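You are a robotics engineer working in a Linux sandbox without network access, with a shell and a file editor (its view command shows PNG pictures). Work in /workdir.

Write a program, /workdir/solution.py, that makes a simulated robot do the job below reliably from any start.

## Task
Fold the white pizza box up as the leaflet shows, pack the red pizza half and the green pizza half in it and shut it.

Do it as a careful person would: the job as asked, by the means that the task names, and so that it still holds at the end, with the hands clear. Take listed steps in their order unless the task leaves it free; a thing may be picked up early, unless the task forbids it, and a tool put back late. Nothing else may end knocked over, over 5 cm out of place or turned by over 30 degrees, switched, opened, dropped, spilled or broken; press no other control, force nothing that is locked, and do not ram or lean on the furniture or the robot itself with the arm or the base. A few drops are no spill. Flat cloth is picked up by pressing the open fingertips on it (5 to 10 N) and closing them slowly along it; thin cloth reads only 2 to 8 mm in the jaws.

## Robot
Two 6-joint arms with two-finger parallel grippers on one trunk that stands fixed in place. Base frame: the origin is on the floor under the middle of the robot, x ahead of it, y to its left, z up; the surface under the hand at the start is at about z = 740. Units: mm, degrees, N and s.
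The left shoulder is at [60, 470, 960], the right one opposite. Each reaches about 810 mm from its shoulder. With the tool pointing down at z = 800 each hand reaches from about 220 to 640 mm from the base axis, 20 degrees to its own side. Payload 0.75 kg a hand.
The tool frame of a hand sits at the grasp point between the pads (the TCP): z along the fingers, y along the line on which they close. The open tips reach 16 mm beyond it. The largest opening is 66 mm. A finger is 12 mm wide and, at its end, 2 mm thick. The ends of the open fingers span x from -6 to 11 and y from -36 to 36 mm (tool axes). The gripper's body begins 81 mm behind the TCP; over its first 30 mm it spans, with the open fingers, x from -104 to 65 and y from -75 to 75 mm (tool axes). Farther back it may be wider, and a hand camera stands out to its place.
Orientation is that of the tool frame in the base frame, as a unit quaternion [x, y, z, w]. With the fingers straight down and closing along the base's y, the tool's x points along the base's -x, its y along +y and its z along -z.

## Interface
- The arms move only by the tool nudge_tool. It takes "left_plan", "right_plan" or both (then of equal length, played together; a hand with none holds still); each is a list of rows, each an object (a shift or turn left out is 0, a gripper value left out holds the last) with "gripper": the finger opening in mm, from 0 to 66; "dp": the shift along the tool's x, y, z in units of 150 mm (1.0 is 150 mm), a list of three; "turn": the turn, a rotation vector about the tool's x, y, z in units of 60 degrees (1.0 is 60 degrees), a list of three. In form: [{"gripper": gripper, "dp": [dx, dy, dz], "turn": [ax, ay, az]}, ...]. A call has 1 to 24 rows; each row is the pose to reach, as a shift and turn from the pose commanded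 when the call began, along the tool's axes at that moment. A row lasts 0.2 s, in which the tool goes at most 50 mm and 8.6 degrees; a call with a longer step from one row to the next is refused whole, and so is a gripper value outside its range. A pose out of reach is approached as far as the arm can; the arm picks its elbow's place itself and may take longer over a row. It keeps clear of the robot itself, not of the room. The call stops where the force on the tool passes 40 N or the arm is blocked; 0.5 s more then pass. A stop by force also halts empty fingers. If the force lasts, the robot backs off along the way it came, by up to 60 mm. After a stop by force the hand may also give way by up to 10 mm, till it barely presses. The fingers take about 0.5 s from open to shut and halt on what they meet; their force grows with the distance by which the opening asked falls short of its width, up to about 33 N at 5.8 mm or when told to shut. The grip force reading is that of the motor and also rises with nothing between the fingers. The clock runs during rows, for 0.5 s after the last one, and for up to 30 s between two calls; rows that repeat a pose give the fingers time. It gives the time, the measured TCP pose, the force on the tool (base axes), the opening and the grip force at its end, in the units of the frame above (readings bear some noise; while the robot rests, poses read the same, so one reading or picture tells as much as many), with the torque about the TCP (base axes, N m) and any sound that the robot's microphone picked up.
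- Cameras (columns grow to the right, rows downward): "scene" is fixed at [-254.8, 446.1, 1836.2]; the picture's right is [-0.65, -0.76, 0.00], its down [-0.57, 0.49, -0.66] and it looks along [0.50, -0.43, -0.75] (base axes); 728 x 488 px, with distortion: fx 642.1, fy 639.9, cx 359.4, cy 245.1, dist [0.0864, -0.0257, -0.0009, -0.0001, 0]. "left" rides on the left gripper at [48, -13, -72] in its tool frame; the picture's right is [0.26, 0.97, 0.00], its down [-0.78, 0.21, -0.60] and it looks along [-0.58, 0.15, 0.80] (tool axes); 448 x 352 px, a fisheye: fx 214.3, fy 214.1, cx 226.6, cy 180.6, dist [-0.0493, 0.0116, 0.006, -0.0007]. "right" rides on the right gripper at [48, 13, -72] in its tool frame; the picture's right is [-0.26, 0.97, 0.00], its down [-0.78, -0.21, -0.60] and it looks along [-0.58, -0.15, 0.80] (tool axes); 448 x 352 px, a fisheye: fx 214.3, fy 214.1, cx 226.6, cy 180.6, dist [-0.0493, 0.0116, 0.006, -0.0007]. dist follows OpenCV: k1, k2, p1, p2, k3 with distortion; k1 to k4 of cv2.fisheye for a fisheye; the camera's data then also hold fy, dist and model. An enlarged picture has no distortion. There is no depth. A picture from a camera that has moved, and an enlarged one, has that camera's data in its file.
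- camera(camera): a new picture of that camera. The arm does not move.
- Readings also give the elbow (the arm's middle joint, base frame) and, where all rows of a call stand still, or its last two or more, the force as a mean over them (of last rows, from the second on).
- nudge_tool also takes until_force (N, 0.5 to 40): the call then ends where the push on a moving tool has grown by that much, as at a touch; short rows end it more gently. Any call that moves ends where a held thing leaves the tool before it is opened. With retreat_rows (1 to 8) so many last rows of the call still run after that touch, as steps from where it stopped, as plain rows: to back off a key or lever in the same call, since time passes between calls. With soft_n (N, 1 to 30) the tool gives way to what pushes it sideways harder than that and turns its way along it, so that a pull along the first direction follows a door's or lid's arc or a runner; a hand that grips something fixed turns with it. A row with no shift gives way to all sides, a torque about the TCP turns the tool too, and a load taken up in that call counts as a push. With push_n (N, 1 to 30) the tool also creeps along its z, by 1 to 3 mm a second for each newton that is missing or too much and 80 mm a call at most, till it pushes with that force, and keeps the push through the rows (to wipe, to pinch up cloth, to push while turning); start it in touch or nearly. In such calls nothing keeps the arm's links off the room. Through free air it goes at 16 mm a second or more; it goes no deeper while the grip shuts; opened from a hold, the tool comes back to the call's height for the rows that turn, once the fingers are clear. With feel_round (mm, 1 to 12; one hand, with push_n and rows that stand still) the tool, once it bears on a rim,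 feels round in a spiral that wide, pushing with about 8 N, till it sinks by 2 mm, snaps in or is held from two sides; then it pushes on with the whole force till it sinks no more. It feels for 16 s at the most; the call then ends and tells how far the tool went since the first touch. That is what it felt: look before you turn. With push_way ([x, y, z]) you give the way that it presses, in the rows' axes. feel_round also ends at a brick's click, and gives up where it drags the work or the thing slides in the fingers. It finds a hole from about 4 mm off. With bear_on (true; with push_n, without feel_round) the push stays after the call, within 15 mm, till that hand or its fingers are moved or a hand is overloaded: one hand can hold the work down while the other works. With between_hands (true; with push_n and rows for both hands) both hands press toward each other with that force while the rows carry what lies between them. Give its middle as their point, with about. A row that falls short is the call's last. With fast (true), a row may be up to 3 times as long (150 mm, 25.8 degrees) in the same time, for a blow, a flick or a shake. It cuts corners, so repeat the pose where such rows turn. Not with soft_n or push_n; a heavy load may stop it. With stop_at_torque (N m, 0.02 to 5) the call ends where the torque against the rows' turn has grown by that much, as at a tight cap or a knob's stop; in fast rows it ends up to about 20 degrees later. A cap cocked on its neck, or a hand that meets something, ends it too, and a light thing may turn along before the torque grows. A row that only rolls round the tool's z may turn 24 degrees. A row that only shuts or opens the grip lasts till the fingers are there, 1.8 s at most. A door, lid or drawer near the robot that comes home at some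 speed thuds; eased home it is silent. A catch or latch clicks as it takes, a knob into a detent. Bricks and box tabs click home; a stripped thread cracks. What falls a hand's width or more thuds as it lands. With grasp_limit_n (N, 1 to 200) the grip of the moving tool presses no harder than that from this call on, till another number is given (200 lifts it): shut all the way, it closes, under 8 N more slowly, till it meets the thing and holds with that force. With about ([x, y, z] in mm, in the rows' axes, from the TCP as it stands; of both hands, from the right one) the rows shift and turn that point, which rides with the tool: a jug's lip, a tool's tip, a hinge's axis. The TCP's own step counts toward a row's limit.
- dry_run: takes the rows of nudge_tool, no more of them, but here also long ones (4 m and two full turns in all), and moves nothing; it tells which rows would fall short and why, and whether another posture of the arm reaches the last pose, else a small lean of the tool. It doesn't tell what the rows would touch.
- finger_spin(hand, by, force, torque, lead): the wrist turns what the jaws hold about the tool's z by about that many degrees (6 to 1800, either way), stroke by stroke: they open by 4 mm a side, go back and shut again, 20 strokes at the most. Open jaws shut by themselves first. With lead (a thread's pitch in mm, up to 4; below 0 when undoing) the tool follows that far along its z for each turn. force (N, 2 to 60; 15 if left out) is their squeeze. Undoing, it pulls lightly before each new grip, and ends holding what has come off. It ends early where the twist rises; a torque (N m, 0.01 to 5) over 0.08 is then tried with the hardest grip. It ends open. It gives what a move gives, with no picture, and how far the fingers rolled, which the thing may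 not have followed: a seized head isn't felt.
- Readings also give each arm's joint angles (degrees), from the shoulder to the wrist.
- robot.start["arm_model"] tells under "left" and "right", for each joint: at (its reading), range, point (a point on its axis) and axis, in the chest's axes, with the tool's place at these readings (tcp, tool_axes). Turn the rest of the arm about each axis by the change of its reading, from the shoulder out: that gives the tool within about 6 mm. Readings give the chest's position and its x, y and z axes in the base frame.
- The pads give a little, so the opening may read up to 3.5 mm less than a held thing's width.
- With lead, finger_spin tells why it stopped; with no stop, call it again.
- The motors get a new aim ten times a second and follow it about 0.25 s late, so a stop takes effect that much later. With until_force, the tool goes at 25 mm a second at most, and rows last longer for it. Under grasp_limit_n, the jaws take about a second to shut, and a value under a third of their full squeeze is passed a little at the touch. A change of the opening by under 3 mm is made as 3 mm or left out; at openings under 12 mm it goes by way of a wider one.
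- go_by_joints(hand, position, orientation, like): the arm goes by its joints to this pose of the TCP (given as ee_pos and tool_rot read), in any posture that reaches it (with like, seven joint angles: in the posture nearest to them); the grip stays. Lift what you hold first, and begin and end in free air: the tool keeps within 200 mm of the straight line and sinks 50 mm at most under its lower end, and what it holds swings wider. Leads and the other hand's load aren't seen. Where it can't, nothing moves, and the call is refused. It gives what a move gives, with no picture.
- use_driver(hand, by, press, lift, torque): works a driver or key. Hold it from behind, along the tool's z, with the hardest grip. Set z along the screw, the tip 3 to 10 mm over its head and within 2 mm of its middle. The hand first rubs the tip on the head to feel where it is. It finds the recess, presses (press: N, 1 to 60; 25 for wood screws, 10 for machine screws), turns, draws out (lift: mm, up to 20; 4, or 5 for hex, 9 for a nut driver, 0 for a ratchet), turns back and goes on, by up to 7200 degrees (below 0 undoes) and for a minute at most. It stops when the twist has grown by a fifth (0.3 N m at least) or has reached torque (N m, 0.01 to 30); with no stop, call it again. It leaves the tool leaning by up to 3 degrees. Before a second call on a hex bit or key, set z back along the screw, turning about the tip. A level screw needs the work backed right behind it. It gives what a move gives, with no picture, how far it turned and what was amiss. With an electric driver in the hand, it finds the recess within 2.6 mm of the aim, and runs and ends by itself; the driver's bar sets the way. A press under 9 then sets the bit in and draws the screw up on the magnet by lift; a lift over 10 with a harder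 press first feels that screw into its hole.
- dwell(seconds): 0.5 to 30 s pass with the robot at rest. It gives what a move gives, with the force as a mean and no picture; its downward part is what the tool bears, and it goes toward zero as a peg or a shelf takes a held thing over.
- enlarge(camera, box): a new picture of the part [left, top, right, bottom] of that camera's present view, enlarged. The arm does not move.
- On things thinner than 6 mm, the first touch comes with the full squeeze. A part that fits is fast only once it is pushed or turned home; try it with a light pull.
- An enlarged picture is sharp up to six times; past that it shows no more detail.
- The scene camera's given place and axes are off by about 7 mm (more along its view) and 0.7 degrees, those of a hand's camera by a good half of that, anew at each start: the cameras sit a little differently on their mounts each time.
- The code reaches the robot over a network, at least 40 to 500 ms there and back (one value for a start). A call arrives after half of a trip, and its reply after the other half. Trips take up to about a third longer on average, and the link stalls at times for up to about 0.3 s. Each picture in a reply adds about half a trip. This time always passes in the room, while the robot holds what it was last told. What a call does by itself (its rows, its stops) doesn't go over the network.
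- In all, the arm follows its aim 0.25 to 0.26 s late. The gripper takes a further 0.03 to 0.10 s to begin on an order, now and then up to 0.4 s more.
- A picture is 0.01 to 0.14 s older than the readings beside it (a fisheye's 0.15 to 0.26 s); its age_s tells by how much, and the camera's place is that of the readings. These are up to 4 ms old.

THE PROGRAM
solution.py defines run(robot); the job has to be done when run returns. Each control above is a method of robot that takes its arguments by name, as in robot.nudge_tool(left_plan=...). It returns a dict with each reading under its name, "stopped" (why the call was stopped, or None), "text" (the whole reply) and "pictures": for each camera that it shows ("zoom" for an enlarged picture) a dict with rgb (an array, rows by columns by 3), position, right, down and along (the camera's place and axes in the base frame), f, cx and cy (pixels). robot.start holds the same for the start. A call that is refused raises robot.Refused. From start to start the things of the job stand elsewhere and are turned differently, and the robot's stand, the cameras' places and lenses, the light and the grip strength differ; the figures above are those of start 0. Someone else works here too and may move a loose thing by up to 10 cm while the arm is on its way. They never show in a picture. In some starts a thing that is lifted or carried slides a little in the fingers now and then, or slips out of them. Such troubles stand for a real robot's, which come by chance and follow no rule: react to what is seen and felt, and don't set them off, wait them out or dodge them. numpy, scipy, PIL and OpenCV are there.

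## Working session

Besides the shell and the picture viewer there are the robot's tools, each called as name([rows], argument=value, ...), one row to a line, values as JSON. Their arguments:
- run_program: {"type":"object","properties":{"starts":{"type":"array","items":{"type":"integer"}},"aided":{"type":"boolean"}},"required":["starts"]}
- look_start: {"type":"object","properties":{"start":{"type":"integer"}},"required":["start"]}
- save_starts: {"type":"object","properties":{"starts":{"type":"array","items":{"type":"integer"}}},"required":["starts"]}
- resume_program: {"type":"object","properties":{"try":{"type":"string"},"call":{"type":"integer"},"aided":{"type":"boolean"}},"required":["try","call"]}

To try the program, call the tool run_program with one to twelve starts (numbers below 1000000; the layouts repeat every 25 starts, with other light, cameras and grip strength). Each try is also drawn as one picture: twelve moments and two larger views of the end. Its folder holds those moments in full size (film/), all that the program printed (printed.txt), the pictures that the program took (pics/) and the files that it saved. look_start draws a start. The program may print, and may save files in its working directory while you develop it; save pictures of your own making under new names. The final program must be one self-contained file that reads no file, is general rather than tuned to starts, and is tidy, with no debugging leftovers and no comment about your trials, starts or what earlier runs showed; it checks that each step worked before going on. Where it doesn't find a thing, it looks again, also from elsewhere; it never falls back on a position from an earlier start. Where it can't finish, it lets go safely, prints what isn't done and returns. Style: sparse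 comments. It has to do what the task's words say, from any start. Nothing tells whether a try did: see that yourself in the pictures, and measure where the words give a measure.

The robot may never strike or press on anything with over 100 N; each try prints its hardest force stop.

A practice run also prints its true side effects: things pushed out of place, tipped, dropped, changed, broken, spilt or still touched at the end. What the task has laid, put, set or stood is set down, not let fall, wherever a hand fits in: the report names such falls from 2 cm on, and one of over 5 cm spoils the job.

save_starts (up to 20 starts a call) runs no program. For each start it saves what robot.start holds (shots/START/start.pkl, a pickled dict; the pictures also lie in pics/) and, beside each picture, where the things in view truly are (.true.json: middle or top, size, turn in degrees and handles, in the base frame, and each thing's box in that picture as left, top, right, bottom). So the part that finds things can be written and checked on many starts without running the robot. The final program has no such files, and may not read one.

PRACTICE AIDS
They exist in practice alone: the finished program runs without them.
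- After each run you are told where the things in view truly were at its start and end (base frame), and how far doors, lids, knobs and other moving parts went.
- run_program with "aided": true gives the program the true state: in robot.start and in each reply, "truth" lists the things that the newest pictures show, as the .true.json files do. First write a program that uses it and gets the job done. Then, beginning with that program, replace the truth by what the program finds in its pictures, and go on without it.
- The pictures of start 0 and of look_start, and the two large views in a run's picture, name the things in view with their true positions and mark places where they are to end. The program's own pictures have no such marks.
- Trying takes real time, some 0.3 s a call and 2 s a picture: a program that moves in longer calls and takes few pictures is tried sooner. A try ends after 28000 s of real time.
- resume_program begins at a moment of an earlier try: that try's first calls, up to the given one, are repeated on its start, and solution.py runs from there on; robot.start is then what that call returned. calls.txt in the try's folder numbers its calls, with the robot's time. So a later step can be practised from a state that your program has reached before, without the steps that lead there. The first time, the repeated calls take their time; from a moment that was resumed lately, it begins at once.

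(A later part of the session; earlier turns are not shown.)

View /workdir/tmp/m.png

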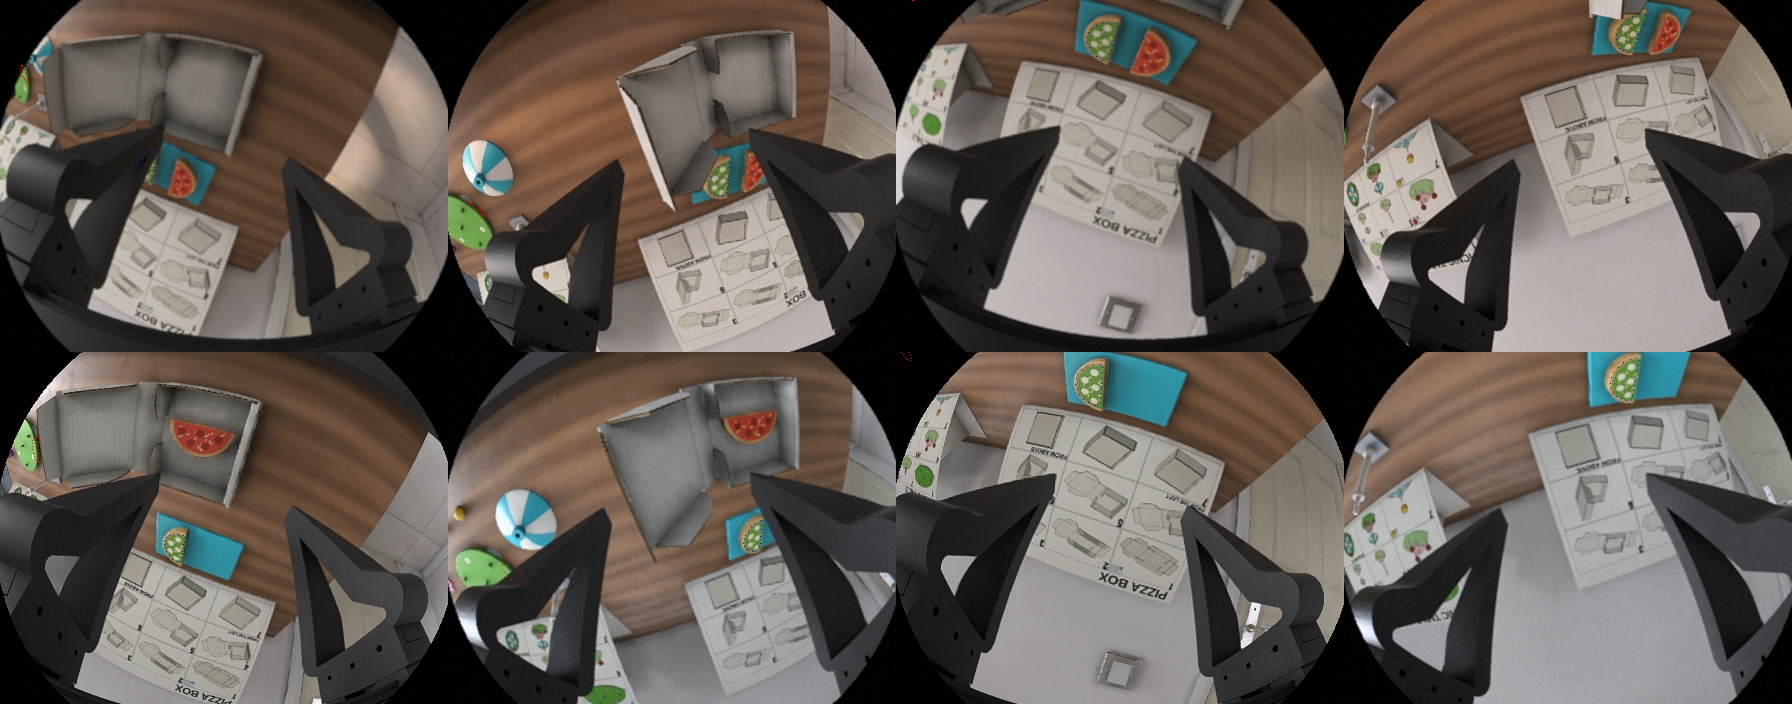

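```bash
cd /workdir && wc -l dev/*.py && cat dev/pizza.py dev/find.py
```

```text
   250 dev/arm.py
    79 dev/cal.py
    50 dev/dbg.py
   138 dev/eyes.py
   105 dev/find.py
   201 dev/hands.py
   104 dev/head.py
   328 dev/job.py
   112 dev/lab.py
    85 dev/model.py
   130 dev/pack.py
    67 dev/pizza.py
    13 dev/plot.py
   265 dev/vision.py
   388 dev/work.py
  2315 total


# ---------------------------------------------------------------- the pizza halves
def sauce_outline():
    """Points round the sauce on a half, with tangents and outward ways."""
    arc = np.array([(cosd(a), sind(a), 0) for a in np.linspace(-84, 84, 36)])
    cut = np.array([(-23.7, y, 16) for y in np.linspace(-39, 39, 24)])
    out = np.vstack([arc, np.tile([-1, 0, 0], (len(cut), 1))])
    return np.vstack([43.3 * arc + [-25, 0, 16], cut]), np.cross(UP, out), out


SAUCE_EDGE = sauce_outline()
SAUCE = np.array([(x - 25, y, 16) for x in range(2, 44, 2) for y in range(-44, 45, 2) if np.hypot(x, y) < 43], float)


class Half:
    """A pizza half. Its frame lies under the middle of it, with x toward the round side."""

    def __init__(self, name, place):
        self.name, self.pose, self.share = name, place, 0.0

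    def outline(self):
        angles = np.linspace(-90, 90, 19)
        return apply(self.pose, np.c_[49.5 * cosd(angles) - 25, 49.5 * sind(angles), np.full(19, 16)])

    def packed(self, box):
        """Whether it lies flat on the base, clear of where the wings and the flap will go."""
        x, y, z = apply(inv(box.pose), self.outline()).T
        return abs(x).max() < 67 and y.max() < 59 and y.min() > -68 and z.max() < CARD + 24

    def fit(self, views, box, lift=3.0, tilt=3.0):
        """Fits the pose to the sauce's outline; share then tells how much of that the pictures bear out."""
        prior, x, panels = np.diag(1 / np.array([10, 10, lift, tilt, tilt, 10]) ** 2), np.zeros(6), box.panels()
        for reach in (12, 9, 6, 4, 3, 2, 2):
            points, along, out = apply(self.pose, SAUCE_EDGE[0]), *(v @ self.pose[:3, :3].T for v in SAUCE_EDGE[1:])
            rows, found, weights, shown = [], [], [], []
            for view in views:
                eye = view.pose[:3, 3]
                zoom = max(1.0, view.data['f'] / np.linalg.norm(self.pose[:3, 3] - eye))
                uv, n = view.normals(points, along, out)
                d, strength = find_edges(view.colours[self.name] + .3, uv, n, round(reach * zoom))
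                G = np.stack([((view.project(points + .1 * e) - uv) * n).sum(1) / .1 for e in np.eye(3)], 1)
                shown.append(view.shows(uv) & ~box.covers(eye, points, panels, -1, True))
                rows.append(np.hstack([G, np.radians(np.cross(points - self.pose[:3, 3], G))]) / zoom), found.append(d / zoom)
                weights.append(shown[-1] & (strength * zoom > .1) & view.shows(uv + d[:, None] * n))
            J, d, weight, step = np.vstack(rows), np.concatenate(found), np.concatenate(weights), np.zeros(6)
            for _ in range(4):
                w = weight / (1 + ((d - J @ step) / (.3 * reach)) ** 2)
                step = np.linalg.solve(J.T @ (J * w[:, None]) + prior, J.T @ (w * d) - prior @ x)
            x += step
            self.pose = pose(self.pose[:3, 3] + step[:3], rot(np.radians(step[3:])) @ self.pose[:3, :3])
        self.share = (weight & (abs(d - J @ step) < 1.2)).sum() / max(np.sum(shown), 45)
        if self.pose[2, 2] > cosd(8):
            self.pose = pose(self.pose[:3, 3], rot(UP * np.radians(heading(self.pose))))
        return self


def find_half(name, views, box):
    """A half wherever it lies or leans, or None."""
    best = None
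    for height, lift, tilt in ((5, 2, 1.5), (5, 8, 15), (22, 8, 15), (40, 8, 15)):
        score, place = find_shape(SAUCE + height * UP, name, views, range(0, 360, 10), 3, 0)
        if score > .1:
            half = Half(name, shifted(place, height * UP)).fit(views, box, lift, tilt)
            if half.share > (best.share + .12 if best else .55):
                best = half
    return best


CELL = 4.0
AREA = np.stack(np.meshgrid(np.arange(120, 800, CELL), np.arange(-480, 480, CELL)), -1)


def from_above(views, colour, height, unseen=0.0):
    """How much of a colour the views show over a level plane."""
    points = np.dstack([AREA, np.full(AREA.shape[:2], TABLE + height)])
    total, count = .1 * unseen, .1
    for view in views:
        uv = view.project(points)
        shown = view.shows(uv) & ((points - view.pose[:3, 3]) @ view.pose[:3, 2] > 0)
        total, count = total + sample(view.colours[colour], uv) * shown, count + shown
    return (total / count).astype(np.float32)


def find_shape(points, colour, views, turns, rim, unseen, allowed=True):
    """How well the points can cover a colour that ends around them, and the place on the table where they do."""
    levels, size = (points[:, 2] / 8).round().astype(int), int(np.linalg.norm(points, axis=1).max() / CELL) + rim + 2
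    maps = {level: from_above(views, colour, 8 * level, unseen) for level in set(levels)}
    best = -np.inf, None
    for turn in turns:
        cells = (points @ rot(UP * np.radians(turn)).T / CELL).round().astype(int) + size
        kernels = {level: np.zeros((2 * size + 1,) * 2, np.float32) for level in maps}
        for level, kernel in kernels.items():
            np.add.at(kernel, tuple(cells[levels == level, 1::-1].T), 1 / len(cells))
        covered = cv2.morphologyEx(np.uint8(sum(kernels.values()) > 0), cv2.MORPH_CLOSE, np.ones((3, 3)))
        ring = cv2.dilate(covered, np.ones((2 * rim + 1,) * 2)) - covered
        kernels[levels.min()] -= ring / ring.sum()
        score = sum(cv2.filter2D(maps[level], -1, kernels[level], borderType=cv2.BORDER_CONSTANT) for level in maps)
        k = np.unravel_index(np.where(allowed, score, -1).argmax(), score.shape)
        if score[k] > best[0]:
            best = score[k], planar(*AREA[k], turn)
    return best


def find_box(box, views, radius, turn):
    """A box of this shape where it best covers what looks like card, within a radius and a turn of its place."""
    points = apply(inv(box.pose), box.points())
    points[:, 2] = 24 * (points[:, 2] / 24).round()
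    turns, near = heading(box.pose) + np.arange(-turn, turn + 1, 3), np.linalg.norm(AREA - box.pose[:2, 3], axis=2) < radius
    return Box(find_shape(points, 'card', views, turns, 6, .35, near)[1], box.angles)


def slide_box(box, views):
    """The box shifted to where its edges fall best on the pictures'."""
    shifts = [np.array([x, y, 0]) for x, y in product(range(-80, 81, 4), repeat=2)]
    score = sum(contrast(box, view, [shifted(view.pose, -by) for by in shifts]) for view in views)
    return Box(shifted(box.pose, shifts[score.argmax()]), box.angles)


def near_edge(views, colour, height):
    """How far out the largest patch of a colour begins, or 0 if there is none."""
    _, labels, stats, _ = cv2.connectedComponentsWithStats(np.uint8(from_above(views, colour, height) > .4))
    sizes = stats[1:, cv2.CC_STAT_AREA]
    return AREA[labels == 1 + sizes.argmax(), 0].min() if sizes.max(initial=0) > 200 else 0


LOOSE = {'shift': 5, 'turn': 3, 'lift': .5, 'tilt': .2} | dict.fromkeys(HINGES, 3)


def shapes(box, name):
    """The shapes that are worth trying for a panel and those that hang on it."""
    if name == 'front':
        # The front wall stays upright only while its tabs hold it.
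        loose = product(range(0, 67, 6), ((0, 0), (15, 0), (15, 18), (35, 5), (55, 10), (55, 35), (55, 62)))
        return [{'front': a, 'top': b, 'inner': c} for a, (b, c) in [*loose, (90, (80, 100))]]
    if name == 'back':
        return [{'back': a, 'lid': b} for a in range(0, 91, 5) for b in range(-6, 97, 6)]
    if name[:4] == 'side' and box.angles['fear' + name[-1]] < 45:
        return [{name: a, 'fear' + name[-1]: b, 'bear' + name[-1]: b} for a in range(0, 111, 4) for b in (0, -38)]
    return [{name: a} for a in range(-60 * ('ear' in name), 125, 4)]


class Reading:
    """A guess of the box's shape and place after it has been fitted to the pictures."""

    def __init__(self, guess, views, locked):
        self.box, self.views = guess.copy(), [copy(view) for view in views]
        self.fit = fit_box(self.box, self.views, {name: LOOSE[name] for name in LOOSE if name not in locked})
        self.share, self.count = self.fit.share()
        self.sound = self.share > .48 and self.count > 120
        self.score = self.box.evidence(self.views)
        self.box.pose = planar(*self.box.pose[:2, 3], heading(self.box.pose))

    def doubts(self, *names):
        share, count = self.fit.share(*names)
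        return share < .5 and count > 8


def read_box(guesses, views, worked, locked, radius):
    """The best reading of the pictures, with all angles tried for the creases just worked on and any that fit badly."""
    best = max((Reading(guess, views, locked) for guess in guesses), key=lambda reading: reading.score)
    if best.share < .65:
        found = [find_box(guess, views, radius, 45) for guess in guesses]
        found += [slide_box(guess, views) for guess in guesses + found]
        best = max([best] + [Reading(guess, views, locked) for guess in found], key=lambda reading: reading.score)
    for name, *others in (('front', 'top', 'inner'), ('back', 'lid'), *([n] for n in HINGES[5:])):
        if name not in locked and (name in worked or best.doubts(name) or any(map(best.doubts, others))):
            shape = max(shapes(best.box, name), key=lambda shape: best.box.copy(**shape).evidence(best.views))
            other = Reading(best.box.copy(**shape), views, locked)
            if other.score > best.score + (40 if name == 'front' else 2 if name in worked else 8):
                best = other
    return best
```

```bash
cd /workdir && cat dev/eyes.py dev/pack.py
```

```text
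def lifted(arm, T, height):
    """A pose raised to a height, and drawn in toward the shoulder if the arm is too short for that."""
    T = shifted(T, UP * max(0.0, TABLE + height - apply(T, TIP)[2]))
    while not arm.spans(T):
        T = shifted(T, 5 * unit((arm.points[1] - T[:3, 3]) * [1, 1, 0]))
    return T


def crossing(arm, A, B):
    """Poses from A to B that roll the hand the way its wrist allows."""
    home = np.arctan2(*(arm.points[0] - B[:3, 3])[1::-1])
    rolls = [(np.arctan2(T[0, 1], -T[1, 1]) - home + np.pi) % (2 * np.pi) - np.pi for T in (A, B)]
    poses = []
    for t in (.25, .5, .75):
        roll, between = home + (1 - t) * rolls[0] + t * rolls[1], (1 - t) * A + t * B
        poses.append(lifted(arm, tool_at(apply(between, TIP), frame(between[:3, 2], [np.sin(roll), -np.cos(roll), 0])), 0))
    return poses + [B]


class Eyes:
    """Keeps track of where the box and the pizza halves are."""

    SWEEP = (-20, 110, -140, -20)       # the y of the places from which a thing is searched for

    def __init__(self, robot):
        self.bot = Robot(robot)
        self.left, self.right = self.bot.left, self.bot.right
        self.box = Box(planar(380, 0, 0))
        self.edge, self.board, self.halves, self.locked, self.doubted = 0, 0, {}, {}, None

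    def at(self, *point):
        return apply(self.box.pose, point)

    def lookout(self, x, y, height, lean=5):
        return {arm: tool_at([x, y + 125 * arm.side, TABLE + height], tilted((lean, -14 * arm.side), (0, 1, 0)))
                for arm in (self.left, self.right)}

    def hover(self, targets, grip=None, height=75.0):
        """Takes hands up and across till they stand over their poses, clear of the box."""
        height = max(height, self.box.points()[:, 2].max() - TABLE + 25)
        rise = max(TABLE + height - apply(arm.goal, TIP)[2] for arm in targets)
        if rise > 0:
            self.bot.move({arm: lifted(arm, shifted(arm.goal, rise * UP * (arm.goal[2, 3] < TABLE + 120)), height) for arm in targets})
        self.bot.move({arm: crossing(arm, arm.goal, lifted(arm, T, height)) for arm, T in targets.items()}, grip, rest=1)

    def withdraw(self, targets):
        """Takes both hands up to these poses, also after a move that was broken off."""
        self.left.trim = self.right.trim = np.zeros(3)
        for attempt in range(8):
            try:
                if attempt:
                    self.bot.take_stock()
                    self.bot.move({arm: shifted(arm.goal, [15 * (arm.goal[0, 3] < 330), 15 * arm.side, 25]) for arm in targets})
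                if attempt < 2 or min(arm.tip[2] for arm in targets) < TABLE + 150:
                    self.hover(targets)
                    self.bot.move(targets, dict.fromkeys(targets, 66), rest=2)
                if self.bot.astray:
                    for arm, T in targets.items():
                        self.bot.swing(arm, T)
                    self.bot.astray = False
                    self.bot.move(targets, dict.fromkeys(targets, 66), rest=2)
                return
            except Retry as reason:
                print(f'withdrawing: {reason}')
        raise Failed('the hands do not come clear')

    def pictures(self, *place, **options):
        self.withdraw(self.lookout(*place))
        return [hand_view(self.bot, arm, **options) for arm in (self.left, self.right)]

    def survey(self):
        """Finds the flat blank, calibrates the arms on it and finds where the table and the pizza's board begin."""
        for y in self.SWEEP:
            views = self.pictures(350, y, 330, slack=(15, 4)) + [scene_view(self.bot)]
            self.box = find_box(self.box, views, 300, 66)
            for view, span in zip(views, (9, 9, 2)):
                aim_camera(self.box, view, span)
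            fit = fit_box(self.box, views, {'shift': 20, 'turn': 5})
            with suppress(Retry):
                if fit.share()[0] > .5 and calibrate(self.bot, self.box):
                    break
        else:
            raise Failed('no flat box was found')
        self.look([self.box])
        self.edge = near_edge(self.pictures(290, self.SWEEP[0], 300, 0), 'wood', 0)
        for y in self.SWEEP:
            self.board = near_edge(self.pictures(430, y, 240, 38), 'board', 8)
            if self.board:
                return
        raise Failed('the board with the pizza was not found')

    def look(self, guesses, worked=()):
        """Reads the box's place and shape from above, most closely on the side that was worked on."""
        middle = [{'L': 10, 'R': -65}.get(worked[0][-1] if worked else '', -40), -45, 0]
        for wide in self.SWEEP:
            x, y, _ = aimed = apply(guesses[0].pose, middle)
            views = self.pictures(np.clip(x, 280, 420), np.clip(y, -140, 140), 215)
            reading = read_box(guesses, views, worked, self.locked, 130)
            if not reading.sound:
                reading = read_box(guesses, self.pictures(340, wide, 330), worked, self.locked, 300)
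            elif abs(apply(reading.box.pose, middle) - aimed)[0] < 35:
                self.box = reading.box
                return reading.views
            if reading.sound:
                guesses = [reading.box] + [Box(reading.box.pose, guess.angles) for guess in guesses[-2:]]
        raise Failed('the box is not to be seen')

    def look_for_halves(self, views):
        """Finds both halves, first in these pictures of the box and then from farther places."""
        x = min(self.board - 40, 480)
        places = [(x, self.SWEEP[0], 240, 38)] + [(a, y, 300, lean) for y in self.SWEEP[:3] for a, lean in ((x, 30), (300, 0))]
        for place in [None] + places:
            more = self.pictures(*place) if place else []
            found = {name: find_half(name, views + more, self.box) for name in ('red', 'green')}
            if all(half and (place or half.packed(self.box)) for half in found.values()):
                self.halves = found
                return
        raise Failed(f'the {" and the ".join(name for name in found if not found[name])} half is not to be seen')

    def confirm(self, *arms):
        """Breaks the step off if the box has moved, unless a look from above has just refuted that.

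        A single hand's close view also trims that hand's place, across its fingers, for the rest of the step.
        """
        views = [hand_view(self.bot, arm) for arm in arms]
        reading = Reading(self.box, views, self.locked)
        if reading.share < .6:
            reading = max(reading, Reading(slide_box(self.box, views), views, self.locked), key=lambda r: r.score)
        off = gap(self.box.pose, reading.box.pose)
        if reading.count > 40 and (reading.share < .3 or np.linalg.norm(off[:2]) > 7 or abs(off[5]) > 4):
            if self.doubted is None or abs(gap(self.doubted, self.box.pose)).max() > 7:
                self.doubted = self.box.pose
                raise Moved('the box has moved')
        elif len(arms) == 1 and reading.share > .45:
            arm, across = arms[0], unit(arms[0].true[:3, 1] * [1, 1, 0])
            arm.trim = arm.trim - (apply(reading.box.pose @ inv(self.box.pose), arm.tip) - arm.tip) @ across * across


# ---------------------------------------------------------------- packing
CARRY = 57.0                                                        # a carried half's height over the table
SLOT = 35.0                                                         # how far from the box's middle the first half lies
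GRIP = 20


def dip(R):
    """How far the lowest corner of the open fingers lies under the middle between their tips."""
    return -((block((-1.4, 8.2), (-33, 33), [16.5]) - TIP) @ R.T)[:, 2].min()


class Packing(Hands):
    def ways(self, half, placed):
        """Ways for a half to a place in the box, as its poses, by way of various points beside the box."""
        start, end = (shifted(T, (TABLE + CARRY - T[2, 3]) * UP) for T in (half.pose, placed))
        start[2, 3] = max(start[2, 3], half.pose[2, 3] + 10)
        vias = [blend(start, end, .5)] + [pose(self.at(x, y, CARRY), blend(start, end, turned)[:3, :3])
                                          for x in (100, 150) for y in (-15, 15, 45) for turned in (.3, .6, .9)]
        return [[half.pose, start] + [blend(A, B, t) for A, B in ((start, via), (via, end)) for t in (.25, .5, .75, 1)] + [placed]
                for via in vias]

    def plan(self, half, x):
        """The hand, its grip on the half and the half's way, with the hand as upright as its reach allows."""
        card = self.box.points()[::3]
        obstacles = np.vstack([card, STAND] + [other.outline() for other in self.halves.values() if other is not half])
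        tall = card[card[:, 2] > TABLE + CARRY - 4]
        options = []
        for lean, arm, turn in product(range(0, 31, 3), (self.left, self.right), (0, 180)):
            if options and min(option[0] for option in options) < lean + 15:
                break
            R = facing(self.box, (-6, -arm.side * lean), (0, arm.side))
            level = self.box.pose @ small([x, -2, CARD, 0, 0, turn])
            grip = inv(level) @ tool_at(self.at(x, -arm.side * lean / 9 - 2, CARD + dip(R)), R)
            # Beside the near wall the hand leans away from it, so that the half comes down on its inner edge.
            tilt = 6 * (x < 0)
            placed = self.box.pose @ small([x, -2, CARD + 25 * sind(tilt), 0, tilt, 0]) @ small([0, 0, 0, 0, 0, turn])
            if not (arm.spans(half.pose @ grip) and arm.spans(placed @ grip)):
                continue
            for way in self.ways(half, placed):
                if all(arm.spans(T @ grip) for T in way):
                    room = min([clearance(arm, T @ grip, obstacles) for T in way]
                               + [np.linalg.norm(tall[:, :2] - T[:2, 3], axis=1).min(initial=99) - 50 for T in way[2:-1]])
                    length = sum(np.linalg.norm(gap(A, B)) for A, B in zip(way, way[1:]))
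                    options.append((lean + 4 * max(0, 14 - room) + length / 30, arm, grip, way))
        for _, arm, grip, way in sorted(options, key=lambda option: option[0]):
            if arm.follows([T @ grip for T in way]):
                return arm, grip, way

    def plan_nearer(self, half):
        """A slanting grip and a short way that bring a half which lies too far off into better reach."""
        card = self.box.points()
        styles = product(range(20, 53, 2), range(0, 11, 2), (0, 5, 10, 15), (self.left, self.right))
        for lean, aside, twist, arm in sorted(styles, key=lambda s: s[0] + max(0, s[0] - 44) + s[1] ** 2 / 2 + s[2] ** 2 / 4):
            out = unit((half.pose[:3, 3] - arm.points[1]) * [1, 1, 0])
            axis = half.pose[:3, 1] * np.sign(half.pose[:3, 1] @ out)
            off = np.degrees(np.arcsin(np.cross(axis, out)[2]))
            turn = rot(UP * np.radians(np.clip(off, -twist, twist)))
            along = turn @ axis
            R = rot(along * np.radians(aside * np.sign(off))) @ frame(sind(lean) * along - cosd(lean) * UP, np.cross(UP, along))
            middle = apply(half.pose, [-25, 0, dip(R)]) + 25 * turn @ half.pose[:3, 0] + lean / 12 * axis
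            grip = inv(half.pose) @ tool_at(middle, R)
            for nearer, most in ((34, 25), (34, 15), (22, 25), (22, 15), (34, 0)) * int(arm.spans(half.pose @ grip)):
                end = pose(half.pose[:3, 3] - [nearer, 0, 0], rot(UP * np.radians(np.clip(off, -most, most))) @ half.pose[:3, :3])
                way = [half.pose, shifted(half.pose, 18 * UP), shifted(end, 18 * UP), end]
                if clearance(arm, end @ grip, card) > 10 and arm.follows([T @ grip for T in way], 15):
                    return arm, grip, way
        raise Failed(f'no hand reaches the {half.name} half')

    def sight(self, arm, half, *spreads):
        """The half's pose as the camera of the hand at it shows it."""
        seen = copy(half).fit([hand_view(self.bot, arm)], self.box, *spreads)
        if seen.share < .5:
            raise Moved(f'the {half.name} half is not where it was')
        return seen.pose

    def slide(self, arm, name, grip):
        """How far a held half is seen to have slid in the fingers, in its own axes."""
        held, slid = Half(name, arm.true @ inv(grip)), np.zeros(3)
        with suppress(Moved):
            slid = (inv(held.pose) @ self.sight(arm, held, 6, 10))[:3, 3] * [0, 1, 1]
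        return slid * (abs(slid) > 3)

    def pack(self, half, x):
        arm, grip, way = self.plan(half, x) or self.plan_nearer(half)
        other = self.bot.other(arm)
        self.hover({other: self.lookout(330, -130 * arm.side, 200)[other]})
        self.hover({arm: half.pose @ grip}, {arm: 66})
        self.bot.reach({arm: shifted(half.pose @ grip, 45 * UP)}, rest=1)
        moved = self.sight(arm, half) @ inv(half.pose)
        way[:2] = moved @ way[0], moved @ way[1]
        self.bot.reach({arm: shifted(way[0] @ grip, 22 * UP)})
        self.bot.move({arm: way[0] @ grip}, step=6)
        if arm.tip[2] > apply(arm.goal, TIP)[2] + 10:
            raise Retry('a finger came down on it')
        self.bot.reach({arm: arm.goal})
        self.bot.move({arm: (arm.goal, -3 * UP)}, rest=2)
        try:
            self.bot.move({arm: (arm.goal, arm.push)}, {arm: 0}, rest=6, grasp_limit_n=GRIP)
            if not 42 < arm.width < 54:
                raise Retry('the fingers did not close on it')
            self.bot.carrying = True
            self.bot.move({arm: [T @ grip for T in way[1:-1]]}, step=20, rest=1)
            if arm.width < 40:
                raise Retry('it slipped out')
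            T = way[-1] @ pose(-self.slide(arm, half.name, grip), np.eye(3)) @ grip
            self.bot.reach({arm: shifted(T, 18 * UP)}, step=12)
            self.bot.move({arm: [T, (T, -2 * UP)]}, step=4, rest=1)
        except Retry:
            # A half that is still held up high is taken back, not let fall.
            if self.bot.carrying and arm.width > 40 and arm.tip[2] > TABLE + 25:
                self.bot.move({arm: [T @ grip for T in way[1::-1]]}, step=10, rest=1)
            raise
        finally:
            self.bot.carrying = False
            self.bot.move({arm: arm.goal}, {arm: min(66, max(arm.width, 48) + 5)}, rest=3, grasp_limit_n=200)
        self.bot.move({arm: shifted(arm.goal, 25 * UP)}, step=6)

    def shift_aside(self, half):
        """Pushes a half toward the far side wall, to make room for the fingers that bring the other."""
        arm, now = self.left, inv(self.box.pose) @ half.pose
        R, behind = facing(self.box, (21, -2), (-1, 0)), 25.0 if now[0, 0] > 0 else 21.0
        start, end = (tip_at(self.at(x - behind - 9, y, CARD + 4), R) for x, y in ((now[0, 3] - 12, now[1, 3]), (SLOT, -2)))
        self.hover({arm: start}, {arm: 40})
        self.bot.reach({arm: shifted(start, 45 * UP)}, rest=1)
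        self.confirm(arm)
        self.bot.reach({arm: start})
        self.bot.reach({arm: end}, step=3)
        self.bot.move({arm: shifted(end, -5 * self.box.pose[:3, 0])})
```

```bash
cd /workdir && cat dev/job.py
```

```text
# ---------------------------------------------------------------- the job
LOCKED = dict.fromkeys(('front', 'top', 'inner', 'sideL', 'sideR', 'fearL', 'fearR'), 90.0)


class Job(Packing):
    def __init__(self, robot):
        super().__init__(robot)
        self.tries = Counter()

    def overfold(self, name, angle):
        """Card keeps about 0.6 of a fold, so it is folded far past its aim, and a little farther if that fell short."""
        return angle + 4 * (self.box.angles[name] > .52 * angle)

    def fold_side(self, name, fully):
        sign, upto = 1 if name == 'sideL' else -1, self.overfold(name, 158) if fully else 134
        self.fold_panel(self.left, name, 0, 44.7, facing(self.box, (-5 * sign, -22), (0, 1)), upto, 24,
                        (max(-42 * sign, 288 - self.box.pose[0, 3]), -7), (4 * sign, 31), 21)

    def fold_ear(self, name):
        box, sign = self.box, 1 if name[-1] == 'L' else -1
        arm = self.left if name[0] == 'f' else self.right
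        crease, end, start = Crease(box, name, 88 * sign), arm.side, min(box.angles[name] - 12, 60)
        straight = max(start, 0)
        angles = np.r_[np.linspace(start, straight, 5), np.linspace(straight + 12, 72, 5), np.linspace(88, self.overfold(name, 150), 7)]
        poses, widths = [], np.repeat((50, 30, 12), (5, 5, 7))
        for a, width in zip(angles, widths):
            lean = sign * np.interp(a, (45, 90, 150), (-4, 0, 18)), -end * np.interp(a, (0, 90, 150), (4, 22, 25))
            R = facing(box, lean, (0, end))
            finger = width / 2 * np.sign(R[:, 1] @ box.pose[:3, 0] * sign)
            poses.append(tool_at(crease.at(a, 45 + 3 * end, 1 + 4 * abs(sind(a))), R, finger))
        self.pin(arm, shifted(poses[0], 42 * UP), widths[0], (0, -92 if end > 0 else 55), (0, 30 * end))
        self.bot.reach({arm: poses[0]})
        path = [(T, 3 * crease.out(a + 90)) for a, T in zip(angles, poses)]
        for first, last in ((0, 5), (5, 10), (10, 17)):
            self.work(arm, path[first:last], grip={arm: widths[first]}, step=8)
        self.bot.call('dwell', seconds=5)
        away = shifted(poses[-3], 25 * crease.out(angles[-3]))
        self.work(arm, [poses[-3], away, shifted(away, 50 * UP)])

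    def square(self):
        """Pushes both sides upright; if they lean out, their ears stand too high for the wall to roll over them."""
        inward = {arm: -arm.side * self.box.pose[:3, 0] for arm in (self.left, self.right)}
        poses = {self.left: tip_at(self.at(83, 25, 37), facing(self.box, (5, -15), (-1, 0))),
                 self.right: tip_at(self.at(-81, -25, 37), facing(self.box, (5, 20), (0, 1)))}
        beside = {arm: shifted(T, -15 * inward[arm]) for arm, T in poses.items()}
        self.hover(beside, dict.fromkeys(poses, 0))
        self.confirm(self.left, self.right)
        self.bot.reach(beside, within=2)
        self.bot.move({arm: [T, (T, 4 * inward[arm])] for arm, T in poses.items()}, step=4, rest=5)
        self.bot.move(beside, step=5)

    def on_inner(self, front, roll, lean=20, width=66, force=4.0, radius=28):
        """The rear fingertip on the inner wall, when that has been rolled so far over the front wall."""
        top = min(.85 * roll, 94)
        crease = Crease(self.box.copy(front=front, top=top), 'inner')
        R = facing(self.box, (8, -lean), (-1, 0))
        return tool_at(crease.at(roll - top, radius), R, -width / 2), force * crease.out(roll - top + 90)

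    def roll_front(self):
        """Raises the front wall and rolls the inner wall over it, till both stand between the open fingers."""
        box, arm = self.box, self.left
        crease, flat = Crease(box, 'front'), box.angles['front'] + box.angles['top'] + box.angles['inner'] < 12
        R, steep = facing(box, (8, -33), (-1, 0)), facing(box, (12, -5), (-1, 0))
        under = [tip_at(crease.at(0, r) + 2 * UP, R) for r in (105, 90)]
        start = tip_at(crease.at(0, 99) + 15 * UP, steep, 33) if flat else shifted(under[0], 28 * UP)
        self.pin(arm, start, 66 * flat, (0, -30), (-10, 33), 18)
        if flat:
            self.scoop(arm, Crease(box, 'top'), 50.3, steep, 42)
            self.bot.move({arm: shifted(under[0], 28 * UP)}, {arm: 0})
        self.bot.reach({arm: under[0]})
        self.work(arm, under[1:] + [self.on_inner(a, 0, 33 - a / 9, 0, 2, 33 - a / 7.5) for a in range(10, 91, 10)], step=8)
        for width in range(11, 67, 11):
            self.work(arm, [self.on_inner(90, 0, 23, width, 3, 21 - width / 7.5)], grip={arm: width}, step=3)
        # Pushed close to its crease, the inner wall stays straight and the wall's top takes the bend.
        self.work(arm, [self.on_inner(90, roll, 23 - roll / 40, 66, 4 + roll / 35, 13) for roll in range(15, 106, 15)], step=4, rest=8)
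        self.work(arm, [self.on_inner(90, roll, 20, 66, force, radius) for roll, force, radius in ((110, 5, 22), (120, 4, 33))], step=4)
        for roll, lean, width, radius in ((120, 14, 56, 33), (125, 9, 47, 36), (135, 6, 41, 41)):
            self.work(arm, [self.on_inner(88, roll, lean, width, 1, radius)], grip={arm: width}, step=3, rest=2)

    def catch_front(self):
        """Does the same for a front wall that has sprung back with the inner wall already curled."""
        box, arm = self.box, self.left

        def behind(angle, radius, lean, width):
            return tool_at(Crease(box, 'front').at(angle, radius), facing(box, (8, -lean), (-1, 0)), width / 2)

        start = tool_at(self.at(0, 126, 8), facing(box, (8, -30), (-1, 0)), 33)
        self.pin(arm, shifted(start, 45 * UP), 66, (0, -45), (-10, 33), 18)
        self.work(arm, [start] + [behind(a, 38, 30, 66) for a in range(20, 91, 10)], step=6)
        for radius, lean, width in ((38, 30, 56), (38, 30, 47), (30, 22, 41), (20, 12, 38)):
            self.work(arm, [behind(89, radius, lean, width)], grip={arm: width}, step=3, rest=2)

    def fold_front(self):
        box, arm = self.box, self.left
        self.tries['top'] = 0
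        self.square()
        (self.catch_front if box.angles['top'] + box.angles['inner'] > 65 else self.roll_front)()
        self.work(arm, [self.on_inner(88, 148, 4, 36, 1, 45)], grip={arm: 36}, step=3, rest=2)
        # The tabs drag on the base: squeeze low and lift a little till both walls meet.
        R = facing(box, (8, -4), (-1, 0))
        try:
            for width, lift in [(27, 0)] + [(0, lift) for lift in (3, 6, 9, 12, 12, 15, 15, 18, 18, 18)]:
                T = tool_at(self.at(0, 70.5 - (width or arm.width - 3) / 2, 9), R)
                self.work(arm, [(T, lift * UP)], grip={arm: width}, step=3, rest=4)
                if arm.width < 9.3:
                    break
            T = tool_at(self.at(0, 66, 9), R)
            if 6 < arm.width < 13:
                # With a light grip the fingers slide down the walls and take the tabs along into their slots.
                self.work(arm, [T], rest=3, grasp_limit_n=10)
                self.work(arm, [(T, -12 * UP), (shifted(T, -5 * UP), -22 * UP)], step=3, rest=5)
            self.work(arm, [arm.goal], rest=1)
        finally:
            self.bot.move({arm: arm.goal}, {arm: 66}, rest=4, grasp_limit_n=200)
        self.work(arm, [shifted(T, 60 * UP)])

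    def press_front(self):
        """Presses the wall's top down: in the middle, and over each tab if they have not both clicked."""
        arm, x = self.left, (-35, 0, 35)[self.tries['top'] % 3]
        T = tip_at(self.at(x, 62, 48), facing(self.box, (5, 0), (0, 1)))
        self.hover({arm: T}, {arm: 0})
        self.confirm(arm)
        self.bot.reach({arm: shifted(T, 10 * UP)})
        self.bot.move({arm: [T, (T, -24 * UP)]}, step=4, rest=5)
        self.bot.move({arm: T}, step=8)

    def fold_wing(self, name):
        sign = 1 if name == 'wingL' else -1
        self.fold_panel(self.right, name, -182, 36.7, facing(self.box, (-5 * sign, 22), (0, -1)), self.overfold(name, 156), 12,
                        (max(-38 * sign, 294 - self.box.pose[0, 3]), -170), (6 * sign, -32), 20)

    def fold_flap(self):
        """The flap is folded only to a right angle: its spring is what keeps the lid shut."""
        self.fold_panel(self.right, 'flap', 0, 36.7, facing(self.box, (8, 5), (-1, 0)), 98, 66,
                        (0, -128), (0, -33), 18)

    def behind_lid(self, back, lid, radius, finger, force=2.0, lean=33):
        crease = Crease(self.box.copy(back=back), 'lid')
        return tool_at(crease.at(lid, radius, 1), facing(self.box, (5, lean), (-1, 0)), finger), force * crease.out(lid + 90)

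    def raise_back(self):
        box, arm = self.box, self.right
        R, forward = facing(box, (5, 33), (-1, 0)), box.pose[:3, 1]

        def under_flap(angle):
            return tool_at(Crease(box.copy(back=.65 * angle, lid=.35 * angle), 'flap').at(58, 9), R, -33)

        self.pin(arm, shifted(under_flap(0), -30 * forward), 66, (0, -8), (0, -28), 18)
        self.work(arm, [shifted(under_flap(0), -4 * forward)] + [(under_flap(a), 7 * forward + UP) for a in range(0, 41, 4)], step=8)
        low = tool_at(self.at(0, -262, 4), R, -33)
        self.work(arm, [shifted(under_flap(25), -6 * forward), shifted(under_flap(12), -14 * forward), low])
        arc = [self.behind_lid(.65 * a, .35 * a, 112, -33) for a in range(10, 111, 10)]
        self.work(arm, [shifted(low, 36 * forward)] + arc, step=12)
        self.bot.call('dwell', seconds=2)
        self.work(arm, [T for T, _ in arc[:2:-1]], step=20)
        self.work(arm, [shifted(arm.goal, -80 * R[:, 2] - 5 * forward)])

    def cupping(self, lid, force=3.0):
        """The open right hand with one fingertip behind the back wall and the other on the lid."""
        lean = np.interp(lid, (63, 90), (33, 24))
        return self.behind_lid(90, lid, (66 * cosd(lean) - 1.5) / sind(lid), 33, force, lean)

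    def tuck(self):
        """Bends the flap in and leads it down behind the front wall. Tells whether it went in."""
        arm, right, forward = self.left, self.right, self.box.pose[:3, 1]
        R, crease = facing(self.box, (5, -25), (-1, 0)), Crease(self.box.copy(back=90, lid=63), 'flap')
        self.bot.move({arm: tool_at(self.at(0, 95, 62), R), right: self.cupping(63)}, step=8)
        self.bot.move({arm: [(tool_at(crease.at(flap, 36.7, 2) + 8 * UP, R), (55 - flap) / 10 * forward)
                             for flap in (55, 65, 80, 95, 102)]}, step=4)
        for y in (56.5, 53.5, 50.5):
            for lid, z in ((67, 68), (70, 63), (77, 51)):
                # The box slides with the hand that cups it.
                slid = np.clip((right.tip - apply(right.goal, TIP)) @ forward, -6, 0)
                T, push = self.cupping(lid, 4)
                self.bot.move({arm: (tool_at(self.at(0, y + slid, z), R), -4 * forward), right: (T, push + 3 * forward)}, step=3, rest=2)
            inside = arm.tip[2] < TABLE + 55
            if inside:
                self.bot.move({right: self.cupping(80, 6)}, step=3, rest=2)
                break
        self.bot.move({arm: [shifted(arm.goal, 8 * forward + 8 * UP), shifted(arm.goal, 35 * forward + 25 * UP)]}, step=8)
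        return inside

    def shut(self):
        box, arm, left = self.box, self.right, self.left
        forward = box.pose[:3, 1]
        back, lid = box.angles['back'], min(box.angles['lid'], 54)
        # The back wall has to be upright before the wings come down beside its ears.
        if lid < 28:
            arc = [(.65 * a, .35 * a, 112) for a in range(40, 91, 10)] + [(75, 28, 85), (88, 32, 55), (90, 40, 55), (90, 50, 55)]
        else:
            arc = [(a, lid, 18) for a in np.linspace(back - 8, 90, 6)] + [(90, lid, 55), (90, 54, 55)]
        T = tip_at(self.at(0, 69, 48), facing(box, (5, -35), (-1, 0)))
        start = shifted(self.behind_lid(*arc[0], 33)[0], -50 * forward)
        self.hover({left: T, arm: start}, {left: 0, arm: 66})
        self.confirm(left, arm)
        self.bot.reach({left: shifted(T, 10 * UP), arm: start}, rest=1)
        self.confirm(left)
        self.holder = left, T, 14
        self.bot.move({left: [T, (T, -14 * UP)]}, step=5)
        self.work(arm, [self.behind_lid(*step, 33, 3) for step in arc] + [self.cupping(57)], step=8)
        self.holder = None
        self.bot.move({left: [T, shifted(T, 4 * UP)]}, step=8)
        if self.tuck():
            self.bot.move({arm: self.cupping(90, 6)}, step=3, rest=5)
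        T = arm.goal
        self.bot.move({arm: [T, shifted(T, 10 * UP - 10 * forward), shifted(T, 60 * UP - 20 * forward)]}, step=6)

    def near_room(self):
        """How far out the box must stand for the hands to work between it and the robot's stand."""
        errors = [0.0]
        for arm, y in ((self.left, 27), (self.right, -30)):
            T = tool_at([272, y, TABLE], tilted((5, -22 * arm.side), (arm.side, 0, 0)))
            rail = apply(T, [0, 0, -90])
            errors.append((rail - apply(inv(arm.error(posture(arm, T))), rail))[0])
        return 367 + max(errors)

    def short(self, name, angle):
        """Whether a crease is not yet folded far enough; a little less will do once it has been folded again."""
        return self.box.angles[name] < angle - 2 * max(0, self.tries[name] - 1)

    def next_step(self):
        """What is to be done next, how, and between which x and at which y the box has to stand for it."""
        a, x = self.box.angles, self.near_room()
        far, anywhere = (min(self.board - 150, x), min(self.board - 138, x + 16)), (330, 390)
        # A fingertip needs some table to stand on beside the near side.
        near = max(x, min(self.edge + 134, self.board - 150)) + np.array([0, 9])
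        if not self.tries['front']:
            # A side that is folded all the way bends its ears outward, and those need room before the board.
            if a['sideL'] < 60:
                return 'sideL', partial(self.fold_side, 'sideL', x + 128 < self.board), far, 27
            for end, span in (('R', near), ('L', far)):
                if self.short('side' + end, 87) and max(a['fear' + end], a['bear' + end]) < 45:
                    return 'side' + end, partial(self.fold_side, 'side' + end, True), span, 27
                for name in ('bear' + end, 'fear' + end):
                    if self.short(name, 80):
                        return name, partial(self.fold_ear, name), span, 27
        if a['front'] > 75 and self.tries['top'] < (1 if self.locked else 3):
            return 'top', self.press_front, anywhere, 32
        if a['front'] <= 75 or (not self.locked and self.tries['front'] < 5):
            return 'front', self.fold_front, anywhere, 32
        if not self.lid_up():
            for name, span in (('wingL', np.add(far, (-10, 10))), ('wingR', near + (-8, 4))):
                if self.short(name, 88):
                    return name, partial(self.fold_wing, name), span, 98
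            return ('flap', self.fold_flap, anywhere, 98) if self.short('flap', 47) else ('back', self.raise_back, anywhere, 98)
        red, green = self.halves['red'], self.halves['green']
        if not self.tries['lid']:
            if not red.packed(self.box):
                return 'red', partial(self.pack, red, 5), (325, 335), 10
            if not green.packed(self.box):
                if apply(inv(self.box.pose), red.pose[:3, 3])[0] < SLOT - 5:
                    return 'aside', partial(self.shift_aside, red), (325, 340), 10
                return 'green', partial(self.pack, green, -37), (325, 340), 10
        if not self.is_shut():
            return 'lid', self.shut, (315, 350), 10

    def lid_up(self):
        return self.box.angles['back'] + self.box.angles['lid'] > 25

    def is_shut(self):
        a = self.box.angles
        return a['back'] + a['lid'] > 174 and min(a['wingL'], a['wingR'], a['flap']) > 60

    def outcome(self, name):
        """The box as a step should leave it, and the creases that the step works on."""
        if name in ('sideL', 'sideR'):
            ears = 'fear' + name[-1], 'bear' + name[-1]
            return self.box.copy(**{name: 93}, **dict.fromkeys(ears, -38)), (name, *ears)
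        if name in ('front', 'top'):
            return self.box.copy(**LOCKED), ('front',)
        if name == 'back':
            return self.box.copy(back=41, lid=4), ('back',)
        if name == 'lid':
            return self.box.copy(back=87, lid=95, flap=84, wingL=90, wingR=90), ('back',)
        if name in HINGES:
            return self.box.copy(**{name: 55 if name == 'flap' else 91}), (name,)
        return self.box, ()

    def do(self):
        while step := self.next_step():
            name, action, (low, high), y = step
            target = planar((low + high) / 2, y, 0)
            off = abs(gap(self.box.pose, target))
            if off[0] > (high - low) / 2 or off[1] > 12 or off[5] > 4:
                move = self.carry if self.box.angles['sideL'] > 60 else self.drag
                self.step('place', partial(move, target), Box(target, self.box.angles), ())
            else:
                self.step(name, action, *self.outcome(name))

    def step(self, name, action, expected, worked):
        """Does one step and looks at what came of it."""
        self.tries.update([name, 'all'])
        if self.tries[name] > (30 if name == 'place' else 9) or self.tries['all'] > 80:
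            raise Failed(f'the step "{name}" keeps failing')
        try:
            action()
            self.doubted = None
        except Retry as reason:
            print(f'{name}: {reason}')
            self.tries[name] -= isinstance(reason, Moved)
        if self.holder:
            with suppress(Retry):
                self.release()
        if self.bot.heard.count('click') > 1:
            self.locked = LOCKED
        views = self.look([expected.copy(**self.locked), self.box.copy(**self.locked)], worked)
        if self.lid_up() and not self.tries['lid']:
            self.look_for_halves(views)

    def undone(self):
        packed = [name for name, half in self.halves.items() if self.tries['lid'] or half.packed(self.box)]
        parts = {'folding the box': self.lid_up(), 'clicking the tabs home': self.locked, 'packing the red half': 'red' in packed,
                 'packing the green half': 'green' in packed, 'shutting the box': self.is_shut()}
        return [part for part, done in parts.items() if not done]


def run(robot):
    job = Job(robot)
    try:
        job.survey()
        job.do()
    except Failed as reason:
        print(f'Giving up: {reason}.')
        with suppress(Failed):
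            job.withdraw(job.lookout(330, -20, 260))
    print(f'Not done: {", ".join(job.undone())}.' if job.undone() else 'The box is folded, packed and shut.')
```

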